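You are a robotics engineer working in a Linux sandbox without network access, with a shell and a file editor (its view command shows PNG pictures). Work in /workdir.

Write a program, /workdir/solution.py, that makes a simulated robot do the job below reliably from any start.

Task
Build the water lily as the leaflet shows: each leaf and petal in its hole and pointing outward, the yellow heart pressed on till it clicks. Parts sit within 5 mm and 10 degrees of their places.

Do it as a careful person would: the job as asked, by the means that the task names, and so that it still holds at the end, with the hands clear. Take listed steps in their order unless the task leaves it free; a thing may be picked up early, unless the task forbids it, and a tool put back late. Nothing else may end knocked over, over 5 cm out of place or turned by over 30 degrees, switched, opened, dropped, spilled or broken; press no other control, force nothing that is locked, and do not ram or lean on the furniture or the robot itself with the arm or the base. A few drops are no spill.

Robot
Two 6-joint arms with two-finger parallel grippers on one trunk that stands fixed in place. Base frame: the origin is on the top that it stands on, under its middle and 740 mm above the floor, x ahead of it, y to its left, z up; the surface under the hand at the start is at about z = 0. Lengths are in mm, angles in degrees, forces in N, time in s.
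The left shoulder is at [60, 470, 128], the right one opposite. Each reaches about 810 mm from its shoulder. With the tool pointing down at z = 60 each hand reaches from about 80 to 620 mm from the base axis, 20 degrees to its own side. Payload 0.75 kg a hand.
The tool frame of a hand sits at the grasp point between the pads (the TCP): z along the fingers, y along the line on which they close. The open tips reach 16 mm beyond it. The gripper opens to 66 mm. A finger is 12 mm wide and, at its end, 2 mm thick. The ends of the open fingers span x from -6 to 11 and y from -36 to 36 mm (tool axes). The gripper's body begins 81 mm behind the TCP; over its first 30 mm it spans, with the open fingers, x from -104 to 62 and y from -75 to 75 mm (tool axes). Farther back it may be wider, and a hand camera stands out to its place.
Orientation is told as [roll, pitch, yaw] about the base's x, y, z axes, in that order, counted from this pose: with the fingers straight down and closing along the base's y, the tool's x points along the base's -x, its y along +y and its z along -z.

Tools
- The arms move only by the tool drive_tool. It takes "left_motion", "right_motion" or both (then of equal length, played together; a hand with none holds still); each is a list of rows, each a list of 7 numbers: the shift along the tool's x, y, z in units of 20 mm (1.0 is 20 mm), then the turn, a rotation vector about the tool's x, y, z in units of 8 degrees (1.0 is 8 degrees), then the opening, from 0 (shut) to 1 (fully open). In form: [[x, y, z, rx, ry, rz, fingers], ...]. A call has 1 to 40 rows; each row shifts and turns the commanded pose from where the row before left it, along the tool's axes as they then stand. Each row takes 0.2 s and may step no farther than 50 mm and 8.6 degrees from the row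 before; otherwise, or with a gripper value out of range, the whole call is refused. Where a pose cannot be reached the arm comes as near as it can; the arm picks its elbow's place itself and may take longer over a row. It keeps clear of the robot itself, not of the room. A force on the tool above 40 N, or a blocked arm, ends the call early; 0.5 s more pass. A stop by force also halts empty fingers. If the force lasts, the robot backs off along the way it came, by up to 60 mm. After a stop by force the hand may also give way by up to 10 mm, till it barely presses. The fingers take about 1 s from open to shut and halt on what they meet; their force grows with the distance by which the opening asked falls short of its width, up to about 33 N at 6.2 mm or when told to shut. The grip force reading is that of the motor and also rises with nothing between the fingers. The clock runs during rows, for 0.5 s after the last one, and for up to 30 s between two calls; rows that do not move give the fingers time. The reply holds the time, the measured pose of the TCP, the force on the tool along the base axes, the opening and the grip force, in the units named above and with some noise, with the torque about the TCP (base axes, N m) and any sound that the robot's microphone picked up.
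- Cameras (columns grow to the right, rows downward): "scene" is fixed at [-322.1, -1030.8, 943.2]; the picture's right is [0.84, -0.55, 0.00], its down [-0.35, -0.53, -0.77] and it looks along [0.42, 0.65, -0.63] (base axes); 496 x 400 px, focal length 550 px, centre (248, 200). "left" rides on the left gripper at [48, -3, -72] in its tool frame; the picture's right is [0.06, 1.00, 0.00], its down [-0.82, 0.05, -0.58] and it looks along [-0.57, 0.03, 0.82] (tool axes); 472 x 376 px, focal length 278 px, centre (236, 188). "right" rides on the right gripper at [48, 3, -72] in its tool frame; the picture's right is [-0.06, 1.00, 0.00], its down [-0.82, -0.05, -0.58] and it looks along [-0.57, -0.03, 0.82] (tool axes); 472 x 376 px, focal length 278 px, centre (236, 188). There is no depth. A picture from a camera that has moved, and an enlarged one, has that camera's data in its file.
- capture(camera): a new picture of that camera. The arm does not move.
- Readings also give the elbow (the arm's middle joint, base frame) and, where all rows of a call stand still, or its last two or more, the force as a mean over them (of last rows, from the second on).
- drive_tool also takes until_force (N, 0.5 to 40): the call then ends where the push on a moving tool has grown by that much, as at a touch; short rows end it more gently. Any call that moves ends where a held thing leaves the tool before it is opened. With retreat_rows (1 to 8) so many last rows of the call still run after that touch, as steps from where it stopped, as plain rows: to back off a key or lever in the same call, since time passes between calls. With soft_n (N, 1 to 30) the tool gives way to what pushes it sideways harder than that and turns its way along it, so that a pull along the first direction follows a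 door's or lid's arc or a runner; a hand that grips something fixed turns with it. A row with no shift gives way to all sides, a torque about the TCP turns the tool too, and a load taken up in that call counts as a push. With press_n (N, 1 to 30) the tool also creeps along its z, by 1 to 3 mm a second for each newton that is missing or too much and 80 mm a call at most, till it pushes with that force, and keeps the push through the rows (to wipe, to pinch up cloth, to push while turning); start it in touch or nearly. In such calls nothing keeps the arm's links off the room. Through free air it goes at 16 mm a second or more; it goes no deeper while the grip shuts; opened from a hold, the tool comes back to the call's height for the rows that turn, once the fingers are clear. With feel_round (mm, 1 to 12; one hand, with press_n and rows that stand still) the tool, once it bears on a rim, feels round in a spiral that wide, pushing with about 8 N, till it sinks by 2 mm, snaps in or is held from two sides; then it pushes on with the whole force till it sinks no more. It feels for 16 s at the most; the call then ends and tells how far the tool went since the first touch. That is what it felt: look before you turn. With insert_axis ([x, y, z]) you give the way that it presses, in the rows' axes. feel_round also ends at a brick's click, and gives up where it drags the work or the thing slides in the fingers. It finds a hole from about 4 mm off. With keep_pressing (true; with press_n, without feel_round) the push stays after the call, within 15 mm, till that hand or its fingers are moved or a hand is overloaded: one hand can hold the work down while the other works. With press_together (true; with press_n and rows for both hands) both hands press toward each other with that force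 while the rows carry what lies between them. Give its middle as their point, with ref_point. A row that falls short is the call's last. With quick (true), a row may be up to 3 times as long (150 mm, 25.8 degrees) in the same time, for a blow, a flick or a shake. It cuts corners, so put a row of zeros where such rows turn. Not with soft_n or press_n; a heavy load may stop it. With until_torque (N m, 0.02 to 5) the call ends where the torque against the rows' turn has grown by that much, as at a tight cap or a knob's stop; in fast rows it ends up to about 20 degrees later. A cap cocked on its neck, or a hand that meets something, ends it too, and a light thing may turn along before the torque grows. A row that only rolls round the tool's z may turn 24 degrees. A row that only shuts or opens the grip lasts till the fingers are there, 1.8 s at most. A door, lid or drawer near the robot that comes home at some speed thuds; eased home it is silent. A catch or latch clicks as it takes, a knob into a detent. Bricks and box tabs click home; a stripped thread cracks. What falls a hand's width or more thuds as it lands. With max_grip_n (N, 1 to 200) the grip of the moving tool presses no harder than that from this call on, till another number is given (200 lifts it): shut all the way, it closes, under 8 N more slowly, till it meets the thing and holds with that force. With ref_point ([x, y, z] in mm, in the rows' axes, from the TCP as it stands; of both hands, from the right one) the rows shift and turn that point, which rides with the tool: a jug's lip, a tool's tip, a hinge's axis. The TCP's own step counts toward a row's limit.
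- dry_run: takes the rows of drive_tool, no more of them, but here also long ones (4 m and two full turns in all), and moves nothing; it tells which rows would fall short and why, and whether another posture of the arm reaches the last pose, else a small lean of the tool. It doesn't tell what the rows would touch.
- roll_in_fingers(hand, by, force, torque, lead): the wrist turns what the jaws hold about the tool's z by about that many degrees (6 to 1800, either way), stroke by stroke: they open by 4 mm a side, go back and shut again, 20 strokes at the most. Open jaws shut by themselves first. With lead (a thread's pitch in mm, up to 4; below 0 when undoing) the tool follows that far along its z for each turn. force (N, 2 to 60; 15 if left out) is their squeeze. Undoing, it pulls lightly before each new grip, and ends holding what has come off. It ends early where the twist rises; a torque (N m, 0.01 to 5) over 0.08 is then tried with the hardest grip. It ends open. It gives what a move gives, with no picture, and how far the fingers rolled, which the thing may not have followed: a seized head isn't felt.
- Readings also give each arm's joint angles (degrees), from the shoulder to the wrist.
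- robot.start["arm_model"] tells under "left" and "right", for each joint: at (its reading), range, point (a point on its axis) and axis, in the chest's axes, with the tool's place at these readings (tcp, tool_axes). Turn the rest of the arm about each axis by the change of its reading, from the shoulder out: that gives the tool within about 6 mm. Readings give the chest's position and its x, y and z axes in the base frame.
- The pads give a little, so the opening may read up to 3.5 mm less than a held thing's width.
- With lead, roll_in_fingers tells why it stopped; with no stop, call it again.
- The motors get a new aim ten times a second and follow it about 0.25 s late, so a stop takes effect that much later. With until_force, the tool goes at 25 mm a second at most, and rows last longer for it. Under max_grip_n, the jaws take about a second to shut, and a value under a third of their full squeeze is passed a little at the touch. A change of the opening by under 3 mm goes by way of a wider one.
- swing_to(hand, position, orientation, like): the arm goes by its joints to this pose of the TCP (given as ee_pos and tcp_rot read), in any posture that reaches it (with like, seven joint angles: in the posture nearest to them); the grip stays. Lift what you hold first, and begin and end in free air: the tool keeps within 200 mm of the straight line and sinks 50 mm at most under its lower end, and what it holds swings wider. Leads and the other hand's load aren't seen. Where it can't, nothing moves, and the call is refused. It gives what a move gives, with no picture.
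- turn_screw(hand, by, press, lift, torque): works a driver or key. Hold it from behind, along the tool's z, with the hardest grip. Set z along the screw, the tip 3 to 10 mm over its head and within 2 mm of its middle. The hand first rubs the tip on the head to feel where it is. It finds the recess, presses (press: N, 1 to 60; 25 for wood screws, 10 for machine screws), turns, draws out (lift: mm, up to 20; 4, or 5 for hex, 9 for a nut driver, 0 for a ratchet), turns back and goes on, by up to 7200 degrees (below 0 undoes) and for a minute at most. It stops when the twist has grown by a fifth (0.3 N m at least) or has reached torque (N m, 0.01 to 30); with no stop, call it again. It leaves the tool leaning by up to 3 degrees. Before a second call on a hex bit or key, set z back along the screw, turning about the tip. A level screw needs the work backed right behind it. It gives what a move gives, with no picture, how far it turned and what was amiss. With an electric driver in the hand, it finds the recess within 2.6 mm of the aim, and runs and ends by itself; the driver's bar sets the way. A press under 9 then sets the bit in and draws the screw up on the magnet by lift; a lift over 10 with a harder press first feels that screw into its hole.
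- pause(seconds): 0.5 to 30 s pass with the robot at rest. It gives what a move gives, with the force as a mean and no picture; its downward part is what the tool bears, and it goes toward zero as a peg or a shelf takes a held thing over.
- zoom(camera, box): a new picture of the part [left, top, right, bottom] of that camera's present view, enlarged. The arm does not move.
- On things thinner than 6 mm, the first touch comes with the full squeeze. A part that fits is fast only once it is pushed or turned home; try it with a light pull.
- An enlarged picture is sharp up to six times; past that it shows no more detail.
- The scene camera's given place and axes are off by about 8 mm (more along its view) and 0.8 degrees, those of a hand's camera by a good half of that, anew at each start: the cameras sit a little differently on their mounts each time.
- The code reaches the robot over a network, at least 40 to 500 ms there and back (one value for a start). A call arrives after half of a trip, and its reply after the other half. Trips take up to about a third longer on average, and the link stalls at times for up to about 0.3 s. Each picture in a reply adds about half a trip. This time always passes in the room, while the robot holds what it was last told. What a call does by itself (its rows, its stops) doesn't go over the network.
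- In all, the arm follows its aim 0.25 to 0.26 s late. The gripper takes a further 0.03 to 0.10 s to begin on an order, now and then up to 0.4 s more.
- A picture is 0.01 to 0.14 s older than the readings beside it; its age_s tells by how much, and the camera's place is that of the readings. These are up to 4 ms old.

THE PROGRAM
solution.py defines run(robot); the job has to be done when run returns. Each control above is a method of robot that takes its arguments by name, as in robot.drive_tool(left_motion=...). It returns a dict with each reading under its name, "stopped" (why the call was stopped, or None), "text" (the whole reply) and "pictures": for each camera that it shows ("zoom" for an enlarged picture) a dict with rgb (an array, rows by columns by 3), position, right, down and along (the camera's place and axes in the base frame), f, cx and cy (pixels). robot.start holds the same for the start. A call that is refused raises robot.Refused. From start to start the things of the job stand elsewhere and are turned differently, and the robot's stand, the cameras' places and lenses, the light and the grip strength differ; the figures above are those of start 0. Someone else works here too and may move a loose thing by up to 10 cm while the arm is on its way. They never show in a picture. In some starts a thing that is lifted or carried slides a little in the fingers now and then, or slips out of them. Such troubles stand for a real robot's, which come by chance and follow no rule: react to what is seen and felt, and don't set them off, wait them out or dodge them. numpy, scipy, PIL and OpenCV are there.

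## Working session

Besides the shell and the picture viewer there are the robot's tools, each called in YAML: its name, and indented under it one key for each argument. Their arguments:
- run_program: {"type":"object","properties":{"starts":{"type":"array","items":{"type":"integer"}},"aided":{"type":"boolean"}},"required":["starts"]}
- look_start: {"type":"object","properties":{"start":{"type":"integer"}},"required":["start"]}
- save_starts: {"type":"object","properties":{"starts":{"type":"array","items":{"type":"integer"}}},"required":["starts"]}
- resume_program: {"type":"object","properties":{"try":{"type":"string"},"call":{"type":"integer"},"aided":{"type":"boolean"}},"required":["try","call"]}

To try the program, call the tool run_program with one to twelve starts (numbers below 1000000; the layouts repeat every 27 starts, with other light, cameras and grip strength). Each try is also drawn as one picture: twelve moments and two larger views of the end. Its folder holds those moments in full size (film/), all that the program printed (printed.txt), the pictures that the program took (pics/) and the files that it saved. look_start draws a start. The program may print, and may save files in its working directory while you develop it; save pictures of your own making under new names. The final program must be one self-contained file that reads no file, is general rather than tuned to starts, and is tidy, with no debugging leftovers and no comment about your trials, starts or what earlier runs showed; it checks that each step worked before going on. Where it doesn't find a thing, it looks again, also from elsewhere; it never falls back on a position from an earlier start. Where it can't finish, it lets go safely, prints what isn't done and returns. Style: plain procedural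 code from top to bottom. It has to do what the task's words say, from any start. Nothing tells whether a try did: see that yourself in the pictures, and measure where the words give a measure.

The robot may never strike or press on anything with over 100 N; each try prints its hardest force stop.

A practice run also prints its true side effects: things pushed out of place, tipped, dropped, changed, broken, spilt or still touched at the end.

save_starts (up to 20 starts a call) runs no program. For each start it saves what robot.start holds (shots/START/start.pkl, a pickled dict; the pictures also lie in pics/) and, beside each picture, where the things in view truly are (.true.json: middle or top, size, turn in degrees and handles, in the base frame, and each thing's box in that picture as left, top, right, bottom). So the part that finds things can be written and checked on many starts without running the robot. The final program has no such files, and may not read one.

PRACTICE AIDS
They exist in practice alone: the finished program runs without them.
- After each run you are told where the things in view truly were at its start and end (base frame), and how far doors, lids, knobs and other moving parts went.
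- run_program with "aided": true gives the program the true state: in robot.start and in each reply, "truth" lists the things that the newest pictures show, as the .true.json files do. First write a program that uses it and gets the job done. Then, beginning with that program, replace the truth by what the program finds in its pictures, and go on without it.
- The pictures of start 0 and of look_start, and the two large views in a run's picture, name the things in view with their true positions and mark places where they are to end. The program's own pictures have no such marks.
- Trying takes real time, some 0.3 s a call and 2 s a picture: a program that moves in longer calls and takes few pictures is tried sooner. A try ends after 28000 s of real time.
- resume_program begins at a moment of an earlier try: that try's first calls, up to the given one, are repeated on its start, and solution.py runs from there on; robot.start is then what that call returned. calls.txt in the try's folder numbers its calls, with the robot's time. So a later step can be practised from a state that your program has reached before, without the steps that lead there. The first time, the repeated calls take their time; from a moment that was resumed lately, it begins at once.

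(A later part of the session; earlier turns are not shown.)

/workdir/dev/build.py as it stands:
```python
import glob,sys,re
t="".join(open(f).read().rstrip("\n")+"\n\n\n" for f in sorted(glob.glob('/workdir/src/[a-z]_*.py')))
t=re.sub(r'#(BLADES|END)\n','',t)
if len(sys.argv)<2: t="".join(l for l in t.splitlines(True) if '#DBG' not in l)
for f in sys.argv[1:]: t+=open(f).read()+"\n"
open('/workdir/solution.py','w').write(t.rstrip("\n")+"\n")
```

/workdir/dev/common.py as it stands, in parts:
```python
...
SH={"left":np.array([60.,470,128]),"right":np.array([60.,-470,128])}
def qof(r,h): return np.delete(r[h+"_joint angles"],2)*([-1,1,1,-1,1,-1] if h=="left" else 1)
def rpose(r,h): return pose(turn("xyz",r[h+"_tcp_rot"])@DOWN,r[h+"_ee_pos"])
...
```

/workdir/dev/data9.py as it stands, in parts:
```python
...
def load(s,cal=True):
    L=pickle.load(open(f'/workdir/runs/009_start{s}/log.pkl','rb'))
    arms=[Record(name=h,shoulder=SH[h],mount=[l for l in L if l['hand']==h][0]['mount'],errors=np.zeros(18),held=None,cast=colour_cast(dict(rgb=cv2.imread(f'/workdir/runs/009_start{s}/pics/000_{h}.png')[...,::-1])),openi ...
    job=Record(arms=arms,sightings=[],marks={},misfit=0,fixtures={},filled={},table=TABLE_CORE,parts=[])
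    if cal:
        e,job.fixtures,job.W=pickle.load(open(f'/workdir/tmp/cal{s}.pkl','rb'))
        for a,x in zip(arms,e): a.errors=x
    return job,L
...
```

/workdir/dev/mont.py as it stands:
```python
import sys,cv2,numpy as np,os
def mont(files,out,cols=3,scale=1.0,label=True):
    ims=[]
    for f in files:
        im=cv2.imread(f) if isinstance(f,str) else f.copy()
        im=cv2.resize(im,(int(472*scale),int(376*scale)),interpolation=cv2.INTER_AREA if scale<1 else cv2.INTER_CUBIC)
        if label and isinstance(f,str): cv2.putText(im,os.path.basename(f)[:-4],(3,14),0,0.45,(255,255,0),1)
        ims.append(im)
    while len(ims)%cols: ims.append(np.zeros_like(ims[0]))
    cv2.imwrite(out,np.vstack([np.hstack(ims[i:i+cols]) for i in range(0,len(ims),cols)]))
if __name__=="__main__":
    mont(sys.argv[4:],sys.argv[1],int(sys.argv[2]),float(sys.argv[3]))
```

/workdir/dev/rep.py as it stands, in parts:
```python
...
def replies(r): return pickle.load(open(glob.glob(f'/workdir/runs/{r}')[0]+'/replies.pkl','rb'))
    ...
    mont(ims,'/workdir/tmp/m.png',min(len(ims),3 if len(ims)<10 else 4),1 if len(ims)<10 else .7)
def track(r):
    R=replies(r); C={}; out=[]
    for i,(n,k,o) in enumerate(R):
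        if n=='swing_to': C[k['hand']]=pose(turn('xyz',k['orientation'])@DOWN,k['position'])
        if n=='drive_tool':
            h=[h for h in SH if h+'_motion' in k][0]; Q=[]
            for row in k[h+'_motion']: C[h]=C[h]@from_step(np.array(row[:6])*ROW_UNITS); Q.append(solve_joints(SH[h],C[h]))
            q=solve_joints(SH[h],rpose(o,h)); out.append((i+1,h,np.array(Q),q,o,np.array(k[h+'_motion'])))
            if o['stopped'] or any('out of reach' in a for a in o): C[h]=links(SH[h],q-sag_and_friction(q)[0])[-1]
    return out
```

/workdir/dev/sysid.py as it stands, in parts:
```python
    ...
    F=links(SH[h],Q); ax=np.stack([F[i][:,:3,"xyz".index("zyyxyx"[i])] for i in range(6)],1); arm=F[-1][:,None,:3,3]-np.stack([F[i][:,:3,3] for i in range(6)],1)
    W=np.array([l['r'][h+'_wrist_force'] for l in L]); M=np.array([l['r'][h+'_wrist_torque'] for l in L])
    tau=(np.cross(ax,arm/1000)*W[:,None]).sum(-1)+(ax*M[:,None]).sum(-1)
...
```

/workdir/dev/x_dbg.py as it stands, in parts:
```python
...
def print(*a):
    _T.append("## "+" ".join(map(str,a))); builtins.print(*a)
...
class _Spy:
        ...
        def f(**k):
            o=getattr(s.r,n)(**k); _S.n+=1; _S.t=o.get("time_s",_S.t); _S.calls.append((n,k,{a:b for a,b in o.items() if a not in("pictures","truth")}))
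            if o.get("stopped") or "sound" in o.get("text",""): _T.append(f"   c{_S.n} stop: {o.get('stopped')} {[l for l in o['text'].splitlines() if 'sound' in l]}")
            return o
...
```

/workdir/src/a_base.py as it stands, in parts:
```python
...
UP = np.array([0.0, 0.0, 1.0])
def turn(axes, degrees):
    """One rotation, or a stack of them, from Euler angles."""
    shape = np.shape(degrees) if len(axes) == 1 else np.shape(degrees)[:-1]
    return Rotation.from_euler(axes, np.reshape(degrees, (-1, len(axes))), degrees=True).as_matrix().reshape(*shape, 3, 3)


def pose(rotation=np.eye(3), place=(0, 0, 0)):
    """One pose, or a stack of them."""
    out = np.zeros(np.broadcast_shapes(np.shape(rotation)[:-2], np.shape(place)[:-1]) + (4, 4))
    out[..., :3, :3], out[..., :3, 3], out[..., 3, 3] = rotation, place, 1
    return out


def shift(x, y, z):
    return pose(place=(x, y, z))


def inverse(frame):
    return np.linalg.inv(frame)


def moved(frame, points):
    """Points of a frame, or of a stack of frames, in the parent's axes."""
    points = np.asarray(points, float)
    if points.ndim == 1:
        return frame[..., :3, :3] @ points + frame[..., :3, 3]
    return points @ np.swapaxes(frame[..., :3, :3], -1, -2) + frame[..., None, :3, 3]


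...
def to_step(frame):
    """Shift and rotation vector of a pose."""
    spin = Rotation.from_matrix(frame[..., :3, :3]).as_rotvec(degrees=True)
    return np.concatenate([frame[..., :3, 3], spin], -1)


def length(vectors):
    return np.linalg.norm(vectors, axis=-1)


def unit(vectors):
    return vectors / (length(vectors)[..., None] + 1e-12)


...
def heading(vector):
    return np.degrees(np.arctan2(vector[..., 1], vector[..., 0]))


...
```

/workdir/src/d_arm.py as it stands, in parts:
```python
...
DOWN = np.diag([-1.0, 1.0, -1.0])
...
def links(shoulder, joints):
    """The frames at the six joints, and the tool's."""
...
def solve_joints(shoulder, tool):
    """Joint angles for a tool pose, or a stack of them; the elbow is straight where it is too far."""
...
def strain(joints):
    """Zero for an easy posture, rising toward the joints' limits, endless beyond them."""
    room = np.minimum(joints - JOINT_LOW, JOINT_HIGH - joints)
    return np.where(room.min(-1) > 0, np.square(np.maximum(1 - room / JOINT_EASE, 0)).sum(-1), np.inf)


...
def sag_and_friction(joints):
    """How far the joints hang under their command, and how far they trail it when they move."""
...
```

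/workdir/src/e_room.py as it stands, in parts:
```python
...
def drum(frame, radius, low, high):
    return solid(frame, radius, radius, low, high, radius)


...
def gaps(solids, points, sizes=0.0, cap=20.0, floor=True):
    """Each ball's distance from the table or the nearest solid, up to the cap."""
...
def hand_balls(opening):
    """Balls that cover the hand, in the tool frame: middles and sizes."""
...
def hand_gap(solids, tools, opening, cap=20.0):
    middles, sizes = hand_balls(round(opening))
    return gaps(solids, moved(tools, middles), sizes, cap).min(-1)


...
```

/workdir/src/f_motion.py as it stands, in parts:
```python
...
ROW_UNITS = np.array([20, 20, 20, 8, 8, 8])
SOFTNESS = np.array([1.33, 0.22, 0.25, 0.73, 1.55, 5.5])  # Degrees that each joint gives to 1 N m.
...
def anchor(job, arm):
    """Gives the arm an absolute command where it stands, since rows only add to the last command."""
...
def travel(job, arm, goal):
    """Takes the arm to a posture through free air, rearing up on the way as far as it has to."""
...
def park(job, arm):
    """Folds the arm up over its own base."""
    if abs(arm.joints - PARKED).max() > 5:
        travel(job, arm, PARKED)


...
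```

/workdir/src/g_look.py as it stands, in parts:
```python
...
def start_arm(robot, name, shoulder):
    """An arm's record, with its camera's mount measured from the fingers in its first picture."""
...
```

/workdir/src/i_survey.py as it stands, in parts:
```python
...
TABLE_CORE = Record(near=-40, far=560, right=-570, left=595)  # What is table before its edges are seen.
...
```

View /workdir/tmp/m.png

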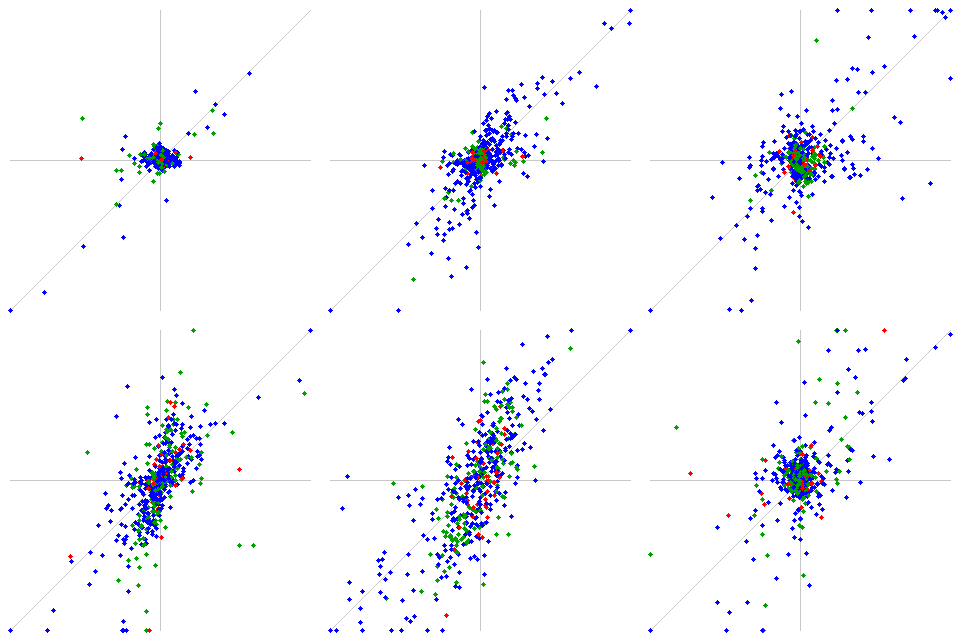

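```bash
cd /workdir/dev; python - <<'EOF'
from rep import *
np.set_printoptions(precision=2,suppress=True)
D=[]
for s in (1,2,22,23):
    T=track(f'010_start{s}')
    ok=lambda b:len(b[2])==3 and abs(b[5][:,:6]).max()>1e-6
    for i in range(1,len(T)-1):
        a,b=T[i],T[i+1]
        if a[1]==b[1] and ok(a) and ok(b): D.append((a[2][0]-a[3],b[2][0]-b[3],np.sign((a[2][0]-a[2][-1]).round(2)),np.sign((b[2][0]-b[2][-1]).round(2)),a[3]-T[i-1][3],b[3]-a[3],sag_and_friction(b[3])[1]))
D=np.array(D)
for j in range(6):
    ea,eb,sa,sb,ma,mb,fr=D[:,:,j].T; rev=sa*sb<0; same=sa*sb>0
    print(j,'rev',rev.sum(),(((eb-ea)*sb)[rev]/2).mean().round(2),((eb-ea)*sb)[rev].std().round(2),'model',fr.mean().round(2),'same',same.sum(),((eb-ea)*sb)[same].mean().round(2),(eb-ea)[same].std().round(2),'idle',np.median(abs(mb[sb==0])).round(3))
ea,eb,sa,sb,ma,mb,fr=D[:,:,4].T
print(np.histogram((mb*sb)[sa*sb<0],np.arange(-.3,1,.1))[0],np.histogram((mb*sb)[sa*sb>0],np.arange(-.3,1,.1))[0])
# still calls (set_grip): reading noise
N=[]
for s in (1,2,22,23):
    R=replies(f'010_start{s}'); R=[r for r in R if r[0]=='drive_tool']
    for a,b in zip(R,R[1:]):
        for h in SH:
            if h+'_motion' not in a[1] and h+'_motion' not in b[1]: N.append(np.r_[to_step(inverse(rpose(a[2],h))@rpose(b[2],h)),solve_joints(SH[h],rpose(b[2],h))-solve_joints(SH[h],rpose(a[2],h)),qof(b[2],h)-qof(a[2],h)])
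print(np.std(N,0)/1.41)
T=track('010_start23')
for c,h,Q,q,o,rows in T:
    if 252<=c<=259: print(c,o['time_s'],qof(o,h),o[h+'_ee_pos'],links(SH[h],Q[0])[-1][:3,3],o[h+'_wrist_torque'])
EOF
```

```text
0 rev 0 nan nan model 0.27 same 4 -0.01 0.23 idle 0.016
1 rev 44 0.71 0.36 model 0.66 same 117 -0.02 0.14 idle 0.024
2 rev 8 0.37 0.42 model 0.47 same 20 0.0 0.2 idle 0.047
3 rev 205 0.11 0.19 model 0.17 same 175 -0.09 0.27 idle 0.023
4 rev 229 0.07 0.23 model 0.16 same 153 -0.1 0.22 idle nan
5 rev 8 0.22 0.37 model 0.33 same 15 -0.34 0.68 idle 0.054
[ 0 12 12 25 26 40 28 30 23 16  7  2] [ 2  9 21 26 20 26 24 10  5  2  7  0]
[0.04 0.03 0.04 0.01 0.01 0.01 0.03 0.01 0.01 0.02 0.01 0.03 0.02 0.01 0.01 0.01 0.01 0.01]
252 532.2 [-73.1  13.4 108.4  -9.7  60.7 111.2] [140.5, 102.8, 50.2] [140.46  99.26  56.91] [0.06, 0.03, 0.0]
253 533.4 [-73.1  13.4 108.4 -10.   61.1 111.3] [139.2, 103.8, 50.4] [139.93  99.84  60.89] [0.06, 0.02, 0.03]
254 534.5 [-73.1  13.4 108.4 -10.   60.8 111.3] [139.7, 102.9, 50.5] [141.55  99.04  60.66] [0.02, 0.04, 0.06]
255 535.7 [-73.1  13.4 108.4  -9.9  60.8 111.3] [139.9, 103.1, 50.4] [140.97 100.84  56.54] [0.06, -0.03, 0.0]
256 536.9 [-73.1  13.4 108.4  -9.9  60.7 111.3] [140.0, 102.7, 50.4] [140.46 100.05  60.58] [0.06, -0.02, 0.02]
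257 538.3 [-73.1  13.4 108.4  -9.9  60.8 111.3] [140.0, 102.9, 50.4] [140.68 100.49  60.54] [-0.02, 0.0, 0.05]
258 539.5 [-73.1  13.4 108.4  -9.9  60.7 111.3] [140.0, 102.8, 50.5] [140.25 100.6   60.61] [-0.03, -0.06, 0.02]
259 540.7 [-73.1  13.5 108.4 -10.   61.3 111.4] [139.2, 104.6, 49.9] [139.99 101.51  56.38] [0.02, -0.02, 0.02]<stdin>:13: RuntimeWarning: Mean of empty slice.
numpy/_core/_methods.py:144: RuntimeWarning: invalid value encountered in scalar divide
  ret = ret.dtype.type(ret / rcount)
numpy/_core/_methods.py:222: RuntimeWarning: Degrees of freedom <= 0 for slice
  ret = _var(a, axis=axis, dtype=dtype, out=out, ddof=ddof,
numpy/_core/_methods.py:180: RuntimeWarning: invalid value encountered in divide
  arrmean = um.true_divide(arrmean, div, out=arrmean,
numpy/_core/_methods.py:214: RuntimeWarning: invalid value encountered in scalar divide
  ret = ret.dtype.type(ret / rcount)
numpy/_core/fromnumeric.py:3860: RuntimeWarning: Mean of empty slice.
  return _methods._mean(a, axis=axis, dtype=dtype,
```

```bash
cd /workdir/dev; python - <<'EOF' 2>&1 | grep -v Warn
from rep import *
np.set_printoptions(precision=2,suppress=True)
D=[];Z=[];X=[]
def res(t,sg):
    c,h,Q,q,o,rows=t; fr=links(SH[h],q); F=np.array(o[h+'_wrist_force']); M=np.array(o[h+'_wrist_torque'])
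    tau=np.array([f[:3,a]@(M+np.cross((fr[6][:3,3]-f[:3,3])/1000,F)) for f,a in zip(fr,(2,1,1,0,1,0))])
    aim=q-sag_and_friction(q)[0]-sg*tau*SOFTNESS
    return aim-Q[-1],tau
for s in (1,2,22,23):
    T=track(f'010_start{s}')
    ok=lambda b:len(b[2])==3 and abs(b[5][:,:6]).max()>1e-6
    for a,b in zip(T,T[1:]):
        if a[1]==b[1] and ok(a) and ok(b):
            D.append((res(b,0)[0]-res(a,0)[0],res(b,0)[1]-res(a,0)[1])); X.append(np.r_[b[2][-1]-a[2][-1],b[2][0]-b[2][-1],a[2][0]-a[2][-1]])
        if a[1]==b[1] and len(b[2])==3 and not ok(b) and b[5][0,6]>.2 and a[5][0,6]>.2: Z.append(b[3]-a[3])
D=np.array(D); X=np.array(X); print('still',len(Z),np.std(Z,0)); print(D.std(0))
print([np.corrcoef(D[:,0,j],D[:,1,j])[0,1].round(2) for j in range(6)])
for j in (3,4):
    w=np.linalg.lstsq(X,D[:,0,j],rcond=None)[0]; r=D[:,0,j]-X@w; print(j,w.reshape(3,6).tolist().__repr__()[:0],w.reshape(3,6),r.std(),np.corrcoef(r[1:],r[:-1])[0,1],np.histogram(D[:,0,j],np.arange(-.6,.61,.06))[0])
EOF
```

```text
still 54 [0.04 0.05 0.07 0.23 0.16 0.22]
[[0.05 0.09 0.16 0.24 0.26 0.23]
 [0.34 0.42 0.64 0.13 0.36 0.03]]
[np.float64(-0.07), np.float64(-0.04), np.float64(0.11), np.float64(0.05), np.float64(0.59), np.float64(0.07)]
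3  [[ 2.35 -0.32 -0.25  0.15  0.04  0.34]
 [-3.03  0.03  0.05  0.52 -0.03 -0.78]
 [-0.02  0.01  0.01 -0.03 -0.03  0.19]] 0.20200841539506906 -0.1569670770437348 [ 2  0  1  3 10 13 23 30 43 59 65 41 28 19 15  7  5  4  2  2]
4  [[-0.94 -0.2   0.85 -0.04  0.51  0.09]
 [ 1.2   0.14 -0.27  0.01  0.61 -0.17]
 [-0.09 -0.02  0.04 -0.03 -0.11 -0.01]] 0.20636900888288398 -0.1603225248347198 [ 2  6  6  8 18 28 22 31 28 30 31 46 31 22 20 16 13  9  4  2]
```

```bash
cd /workdir/dev; cat > x_dry.py <<'EOF'
import pickle
def trace(*a): pass
def run(robot):
    job = Record(robot=robot, arms=[start_arm(robot, "left", (60, 470, 128)), start_arm(robot, "right", (60, -470, 128))],table=TABLE_CORE, fixtures={}, parts=[], filled={})
    for arm in job.arms: anchor(job,arm); park(job,arm)
    rng=np.random.default_rng(int(abs(robot.start["left_ee_pos"][0])*10)); out=[]
    for arm in job.arms:
        travel(job,arm,np.array([-45*np.sign(arm.shoulder[1]),0,90,0,80,0.])); n=0
        while n<350:
            mast=n%3==0; c=np.zeros(3) if mast else arm.shoulder*[1,1,0]
            az=rng.uniform(-110,110) if not mast else rng.uniform(-100,100)
            R=turn("ZYZ",[rng.uniform(0,360),rng.uniform(0,55),rng.uniform(0,360)])@DOWN; z=rng.choice([25,40,70,120,200,300][:6 if mast else 4])
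            line=pose(R,c+z*UP+np.linspace(300,-60 if mast else 20,37)[:,None]*turn("z",az)[:,0]); ok=np.isfinite(strain(solve_joints(arm.shoulder,line)))
            k=np.argmin(np.r_[ok,False])
            if k<8 or hand_gap([],line[0],22)<0: continue
            n+=1; q0=solve_joints(arm.shoulder,line[0])
            via=links(arm.shoulder,np.linspace(arm.joints,q0,4)[1:3])[-1]
            tools=np.concatenate([[arm.command],via,line[:k]]); rows=np.c_[to_step(inverse(tools[:-1])@tools[1:])/ROW_UNITS,np.full(k+2,.33)]
            try: t=robot.dry_run(**{arm.name+"_motion":rows.tolist()})["text"]
            except robot.Refused as e: t="REF "+str(e)
            out.append((arm.name,mast,tools[1:],t))
        park(job,arm)
    pickle.dump(out,open("dry.pkl","wb"))
EOF
python build.py x_dry.py; python -c "
import pickle; s=pickle.load(open('/workdir/shots/0/start.pkl','rb')); print([k for k in s]); print(str(s['arm_model'].keys()))"
```

```text
['stopped', 'text', 'time_s', 'left_ee_pos', 'left_tcp_rot', 'left_wrist_force', 'left_wrist_torque', 'left_opening', 'left_gripper_force', 'left_joint angles', 'left_elbow', 'right_ee_pos', 'right_tcp_rot', 'right_wrist_force', 'right_wrist_torque', 'right_opening', 'right_gripper_force', 'right_joint angles', 'right_elbow', 'chest position', 'chest axes', 'pictures', 'arm_model']
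dict_keys(['left', 'right'])
```

run_program:
  starts: [2,23]
  aided: true

```text
start 2: the program ran to its end; ended at 131 s after 708 calls; force stops 0; side effects: none; picture: runs/011_start2/film.png
truly, at the start (base frame, mm): lily pad middle [193.0, 40.0, 23.0], turned -178.0 degrees; lily leaf middle [255.0, -85.0, 10.0], turned -20.0 degrees; lily leaf middle [80.0, -103.0, 5.0], turned 32.0 degrees; lily leaf middle [409.0, 61.0, 5.0], turned 144.0 degrees; large petal middle [266.0, 440.0, 11.0], turned 96.0 degrees; large petal middle [313.0, 220.0, 3.0], turned 102.0 degrees; large petal middle [400.0, 321.0, 14.0], turned -41.0 degrees; large petal middle [404.0, 412.0, 8.0], turned -84.0 degrees; large petal middle [166.0, 172.0, 3.0], turned -98.0 degrees; small petal middle [450.0, -88.0, 4.0], turned -67.0 degrees; small petal middle [298.0, -322.0, 9.0], turned -157.0 degrees; small petal middle [446.0, -290.0, 4.0], turned -115.0 degrees; small petal middle [176.0, -198.0, 8.0], turned -13.0 degrees; small petal middle [334.0, -297.0, 20.0], turned 96.0 degrees; lily heart middle [350.0, 144.0, 18.0], turned -18.0 degrees; leaf board middle [295.0, -195.0, 12.0], turned -90.0 degrees
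truly, at the end (base frame, mm): lily pad middle [193.0, 40.0, 23.0], turned -178.0 degrees; lily leaf middle [255.0, -85.0, 10.0], turned -20.0 degrees; lily leaf middle [409.0, 61.0, 5.0], turned 144.0 degrees; large petal middle [266.0, 440.0, 11.0], turned 96.0 degrees; large petal middle [313.0, 220.0, 3.0], turned 102.0 degrees; large petal middle [400.0, 321.0, 14.0], turned -41.0 degrees; large petal middle [404.0, 412.0, 8.0], turned -84.0 degrees; large petal middle [166.0, 172.0, 3.0], turned -98.0 degrees; small petal middle [450.0, -88.0, 4.0], turned -67.0 degrees; small petal middle [298.0, -322.0, 9.0], turned -157.0 degrees; small petal middle [446.0, -290.0, 4.0], turned -115.0 degrees; small petal middle [176.0, -198.0, 8.0], turned -13.0 degrees; small petal middle [334.0, -297.0, 20.0], turned 96.0 degrees; lily heart middle [350.0, 144.0, 18.0], turned -18.0 degrees; petal board middle [295.0, 375.0, 12.0], turned -90.0 degrees; leaf board middle [295.0, -195.0, 12.0], turned -90.0 degrees

start 23: the program ran to its end; ended at 83 s after 708 calls; force stops 0; side effects: none; picture: runs/011_start23/film.png
truly, at the start (base frame, mm): lily pad middle [191.0, 113.0, 23.0], turned 167.0 degrees; lily leaf middle [409.0, -27.0, 5.0], turned 93.0 degrees; lily leaf middle [168.0, -109.0, 5.0], turned -70.0 degrees; lily leaf middle [371.0, 94.0, 5.0], turned 91.0 degrees; large petal middle [238.0, 520.0, 8.0], turned 12.0 degrees; large petal middle [439.0, 192.0, 3.0], turned -20.0 degrees; large petal middle [494.0, 329.0, 3.0], turned -91.0 degrees; large petal middle [399.0, 443.0, 11.0], turned -126.0 degrees; large petal middle [356.0, 364.0, 11.0], turned 91.0 degrees; small petal middle [272.0, -48.0, 4.0], turned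 -59.0 degrees; small petal middle [189.0, -300.0, 4.0], turned -158.0 degrees; small petal middle [329.0, -174.0, 12.0], turned 40.0 degrees; small petal middle [389.0, -346.0, 4.0], turned 125.0 degrees; small petal middle [392.0, -79.0, 9.0], turned -2.0 degrees; lily heart middle [80.0, 316.0, 18.0], turned 160.0 degrees; leaf board middle [345.0, -195.0, 12.0], turned -90.0 degrees
truly, at the end (base frame, mm): lily pad middle [191.0, 113.0, 23.0], turned 167.0 degrees; lily leaf middle [409.0, -27.0, 5.0], turned 93.0 degrees; lily leaf middle [168.0, -109.0, 5.0], turned -70.0 degrees; lily leaf middle [371.0, 94.0, 5.0], turned 91.0 degrees; large petal middle [238.0, 520.0, 8.0], turned 12.0 degrees; large petal middle [439.0, 192.0, 3.0], turned -20.0 degrees; large petal middle [494.0, 329.0, 3.0], turned -91.0 degrees; large petal middle [399.0, 443.0, 11.0], turned -126.0 degrees; large petal middle [356.0, 364.0, 11.0], turned 91.0 degrees; small petal middle [272.0, -48.0, 4.0], turned -59.0 degrees; small petal middle [189.0, -300.0, 4.0], turned -158.0 degrees; small petal middle [329.0, -174.0, 12.0], turned 40.0 degrees; small petal middle [389.0, -346.0, 4.0], turned 125.0 degrees; small petal middle [392.0, -79.0, 9.0], turned -2.0 degrees; petal board middle [345.0, 375.0, 12.0], turned -90.0 degrees; leaf board middle [345.0, -195.0, 12.0], turned -90.0 degrees
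```

```bash
cd /workdir/dev; python - <<'EOF'
from common import *
import re,collections
D=[d for s in (2,23) for d in pickle.load(open(f'../runs/011_start{s}/dry.pkl','rb'))]
print(D[1][3][:600]); 
print(collections.Counter((d[1],(re.findall(r"\(row \d+: ([^;)]*)",d[3])or['ok'])[0]) for d in D).most_common(12))
EOF
```

```text
left hand would fall short: row 21, 22, 23, 24, 25, 26, 27, 28, 29, 30, 31, 32, 33, 34, 35, 36, 37, 38, 39 (row 21: the arm would meet the robot's body; short by 8.0 mm and 0.0 degrees; no clear posture reaches the last pose from here)
[((False, "the arm would meet the robot's body"), 913), ((True, "the arm would meet the robot's body"), 425), ((True, 'ok'), 43), ((False, 'ok'), 19)]
```

```bash
cd /workdir/dev; cat > t_dry.py <<'EOF'
from common import *
import re,collections
B=[]
for s in (2,23):
  for h,m,T,t in pickle.load(open(f'../runs/011_start{s}/dry.pkl','rb')):
    g=re.search(r"\(row (\d+): .*?short by ([\d.]+)",t)
    if g and int(g[1])>3:
        k=int(g[1])-1; P=T[k].copy(); P[:3,3]+=unit(T[k-1][:3,3]-P[:3,3])*min(float(g[2]),8)*.8; B.append((s,h,m,P))
if __name__=="__main__":
  M,S=hand_balls(22); im=np.full((500,1200,3),255,np.uint8)
  for s,h,m,P in B:
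    X=moved(P,M)
    for x,r in zip(X,S):
        if not m:
            x=x-SH[h]*[1,1,0]; cv2.circle(im,(int(length(x[:2])*1.5),int(480-1.5*x[2])),int(1.5*r),(0,0,0),-1)
            if 60<x[2]<130: cv2.circle(im,(int(750+x[0]),int(250-x[1])),int(r),(255,0,0),-1) if x[0]<150 else 0
        elif abs(x[1])<15+r*.3 and x[0]<100: cv2.circle(im,(int(1100+x[0]),int(480-x[2])),int(r),(0,0,255) if s==2 else (0,160,0),-1)
  for r in range(0,200,20): cv2.line(im,(int(r*1.5),0),(int(r*1.5),480),(0,200,255)); cv2.line(im,(0,int(480-1.5*r)),(300,int(480-1.5*r)),(0,200,255))
  for r in (50,100): cv2.circle(im,(750,250),r,(0,200,255))
  cv2.line(im,(1100,480),(1100,420),(0,0,0)); cv2.line(im,(1100,420),(1100-169,420-362),(0,0,0))
  cv2.imwrite('../tmp/m.png',im)
EOF
python t_dry.py
```

```text
(no output)
```

View /workdir/tmp/m.png

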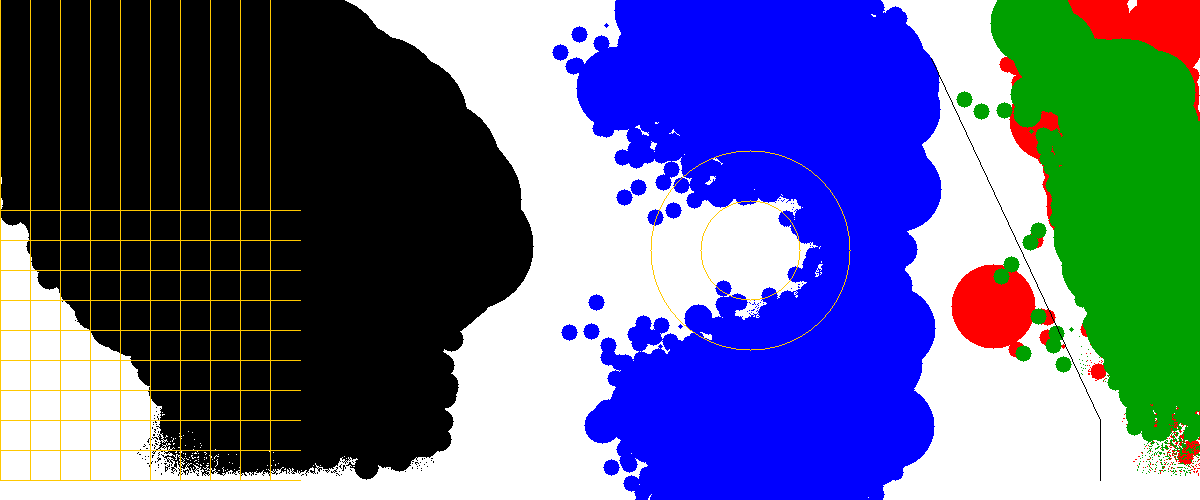

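```bash
cd /workdir/dev; python - <<'EOF'
from t_dry import *
P=np.array([shift(*-SH[h]*[1,1,0])@T for s,h,m,T in B if not m]); Q=np.array([T for s,h,m,T in B if m]); QH=np.array([SH[h] for s,h,m,T in B if m])
M,S=hand_balls(22)
d=(length(moved(P,M)-[0,0,25])-105-S); print('now base',np.percentile(d.min(1),[1,10,50,90,99]))
g=gaps([drum(pose(), 46, 0, 85), drum(pose(turn("y", -25), (0, 0, 60)), 30, 0, 800)],moved(Q,M),S,200,False); print('now mast',np.percentile(g.min(1),[1,10,50,90,99]))
def hand(x):
    H=x.reshape(-1,4); return np.vstack([H[:,:3],H[:,:3]*[1,-1,1]]),np.r_[H[:,3],H[:,3]]
def seg(X,a,b):
    t=np.clip((X-a)@(b-a)/((b-a)@(b-a)+1e-9),0,1); return length(X-a-t[...,None]*(b-a))
H0=np.array([(4,11,10,10),(0,25,-30,25),(5,55,-86,30),(-70,0,-110,45),(50,0,-85,25),(0,0,-150,45),(0,0,-200,45)],float).ravel(); n=len(H0)
x0=np.r_[H0, 0,25,-60,25,105, 0,60,0,150,50, 0,30,0,50,50, 0,60,-169,422,35]
def f(x):
    C,R=hand(x[:n]); K=x[n:].reshape(-1,5); cap=lambda X,k:seg(X,np.array([k[0],0,k[1]]),np.array([k[2],0,k[3]]))-k[4]-R
    X,Y=moved(P,C),moved(Q,C)
    return np.r_[np.minimum(cap(X,K[0]),cap(X,K[1])).min(1),np.minimum(cap(Y,K[2]),cap(Y,K[3])).min(1),(x-x0)*.15]
r=least_squares(f,x0+np.random.default_rng(0).normal(size=len(x0)),loss='soft_l1',f_scale=4); print(r.x[:n].reshape(-1,4).round(),r.x[n:].reshape(-1,5).round())
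print(np.percentile(r.fun[:len(P)],[1,10,50,90,99]),np.percentile(r.fun[len(P):len(P)+len(Q)],[1,10,50,90,99]))
EOF
```

```text
now base [-6.77  1.01 16.27 31.3  40.18]
now mast [-24.44 -11.84   2.35  19.62  36.15]
[[  -0.   25.    2.   11.]
 [  -0.   38.  -32.   29.]
 [  -1.   48.  -81.   36.]
 [ -95.   -8. -120.   23.]
 [  54.   -5.  -79.   11.]
 [  -3.   -0. -150.   42.]
 [   2.  -15. -198.   25.]] [[   9.   18.  -21.   28.  113.]
 [   5.   60.   -3.  150.   25.]
 [  12.   29.   -2.   54.   39.]
 [  13.   64. -113.  430.   14.]]
[-15.7   -8.77  -0.07   9.47  16.27] [-9.38 -5.07  0.06  5.89 14.01]
```

```bash
cd /workdir/dev; python - <<'EOF'
from t_dry import *
P=np.array([shift(*-SH[h]*[1,1,0])@T for s,h,m,T in B if not m]); G=np.array([(s==2)*2+(h=='left') for s,h,m,T in B if not m])
M,S=hand_balls(66); X=moved(P,M)
def box(X,cx,hx,hy,top,r):
    d=np.stack([abs(X[...,0]-cx)-hx+r,abs(X[...,1])-hy+r],-1); s=length(np.maximum(d,0))+np.minimum(d.max(-1),0)-r
    e=np.stack([s,X[...,2]-top],-1); return length(np.maximum(e,0))+np.minimum(e.max(-1),0)
grp=np.r_[0,0,0,1,1,[2]*14,[3]*8,[4]*90]
for op in (22,66):
  M,S=hand_balls(op); X=moved(P,M)
  x0=np.r_[0,105,105,30,40, 0,65,65,90,10, 0,40,50,150,20,np.zeros(5)]
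  def f(x): return np.r_[(np.min([box(X,*k) for k in x[:15].reshape(3,5)],0)-S-x[15:][grp]).min(1),(x-x0)*.1]
  r=least_squares(f,x0,loss='soft_l1',f_scale=3); print(op,r.x.round(),np.percentile(r.fun[:len(P)],[1,10,50,90,99]),[r.fun[:len(P)][G==g].mean().round(1) for g in range(4)])
az=heading(P[:,:3,3]); d=(length(X-[0,0,25])-105-S).min(1); print([(a,int(np.median(d[abs(az-a)<8])),int(np.std(d[abs(az-a)<8]))) for a in range(-105,106,15)])
EOF
```

```text
22 [ -9. 139. 126.  73. 110.  -6. 132. 120. 114. 109.   4.  44.  63. 157.  34. -14. -26. -21. -21. -12.] [-14.13  -7.2    0.11   8.05  13.52] [np.float64(0.0), np.float64(-0.1), np.float64(-0.5), np.float64(0.7)]
66 [-10. 131. 114.  90.  98. -23. 125. 109. 109. 123.   5.  82.  86. 150. 159.  -0. -15. -12. -13. -10.] [-11.46  -5.9    0.13   5.13  10.64] [np.float64(-0.2), np.float64(-0.1), np.float64(-0.7), np.float64(0.3)]
[(-105, 11, 6), (-90, 9, 8), (-75, 7, 7), (-60, 4, 8), (-45, 12, 9), (-30, 11, 8), (-15, 9, 7), (0, 7, 8), (15, 13, 7), (30, 13, 10), (45, 12, 8), (60, 7, 7), (75, 6, 7), (90, 9, 8), (105, 13, 10)]
```

```bash
cd /workdir/dev; python - <<'EOF'
t=open('rep.py').read(); i=t.index('if __name__'); j=t.index('def track'); open('rep.py','w').write(t[:i]+t[j:]+t[i:j])
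EOF
python rep.py 010_start23 63 66 67 48 96 97 265 281 286; for s in 1 2 22 23; do grep -E "PICK|check hold|peg ends" ../runs/010_start$s/trace.txt | awk '/PICK/{p=($NF>0); if(p)printf "\n%s %s lean %s:",$1,$5,$(NF-3); skip=0} /peg ends/{skip=1} /check hold/{if(p&&!skip){$1=$2=$3=$4=$5=""; printf "%s",$0}}' | tr -s ' '; done
```

```text
60 leaf lean 39:
67 leaf lean 39: 0.93/44 [-0. 0.1 0. -0.2 -0. 0.1] 0.91/44 [-0.1 -0.1 -0.6 0.8 -0.2 -0.3]
82 leaf lean 9: 0.81/43 [ 0.2 -0.2 2.6 -5.3 0.2 0.3]
186 small lean 31: 0.95/39 [ 0.1 1.1 0.3 -0. 0.2 0.1] 0.96/40 [-0.1 -0.2 0.3 -0.2 -0.1 -0. ]
216 small lean 61: 0.90/46 [-0.1 0.1 0.2 -0.3 0.1 -0.1]
240 small lean 61: 0.85/46 [ 0. -0.5 -0.9 -0.5 -0.2 -0.1]
45 leaf lean 9: 0.90/35 [-0.1 0.1 2. -4.3 0. 0. ] 0.90/35 [-0. -0.1 0.4 -0.5 0. 0. ]
60 leaf lean 4: 0.81/38 [ 0.1 0.1 1.2 -4.7 -0. -0.4] 0.82/38 [-0.1 0. 0.3 -0.1 0. 0. ]
44 leaf lean 4: 0.81/38 [ 0. -0.9 1.9 -2.3 -0. -0.2] 0.77/37 [-0.1 0. 1.3 -2.5 -0. -0. ]
163 large lean 12:
168 large lean 12:
173 large lean 12:
178 large lean 17:
183 large lean 17:
59 leaf lean 4: 0.82/41 [ 0. 0.4 -1.3 3.3 -0. 0.2] 0.76/43 [-0. -0. 2.7 -6.1 -0. -0.1]
149 large lean 7: 0.82/40 [-0. 0.2 -0.3 0.6 -0. 0.3] 0.84/40 [ 0. -0.1 0.4 -0.5 -0.2 0. ]
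179 small lean 16: 0.87/44 [ 0. -0.1 0.1 -0.7 -0. 0. ] 0.88/42 [-0. -0.2 0.2 -0.5 -0.1 0.1]
249 small lean 90: 0.78/53 [-1.7 -0.5 0.4 0.1 -0.1 -0.4]
```

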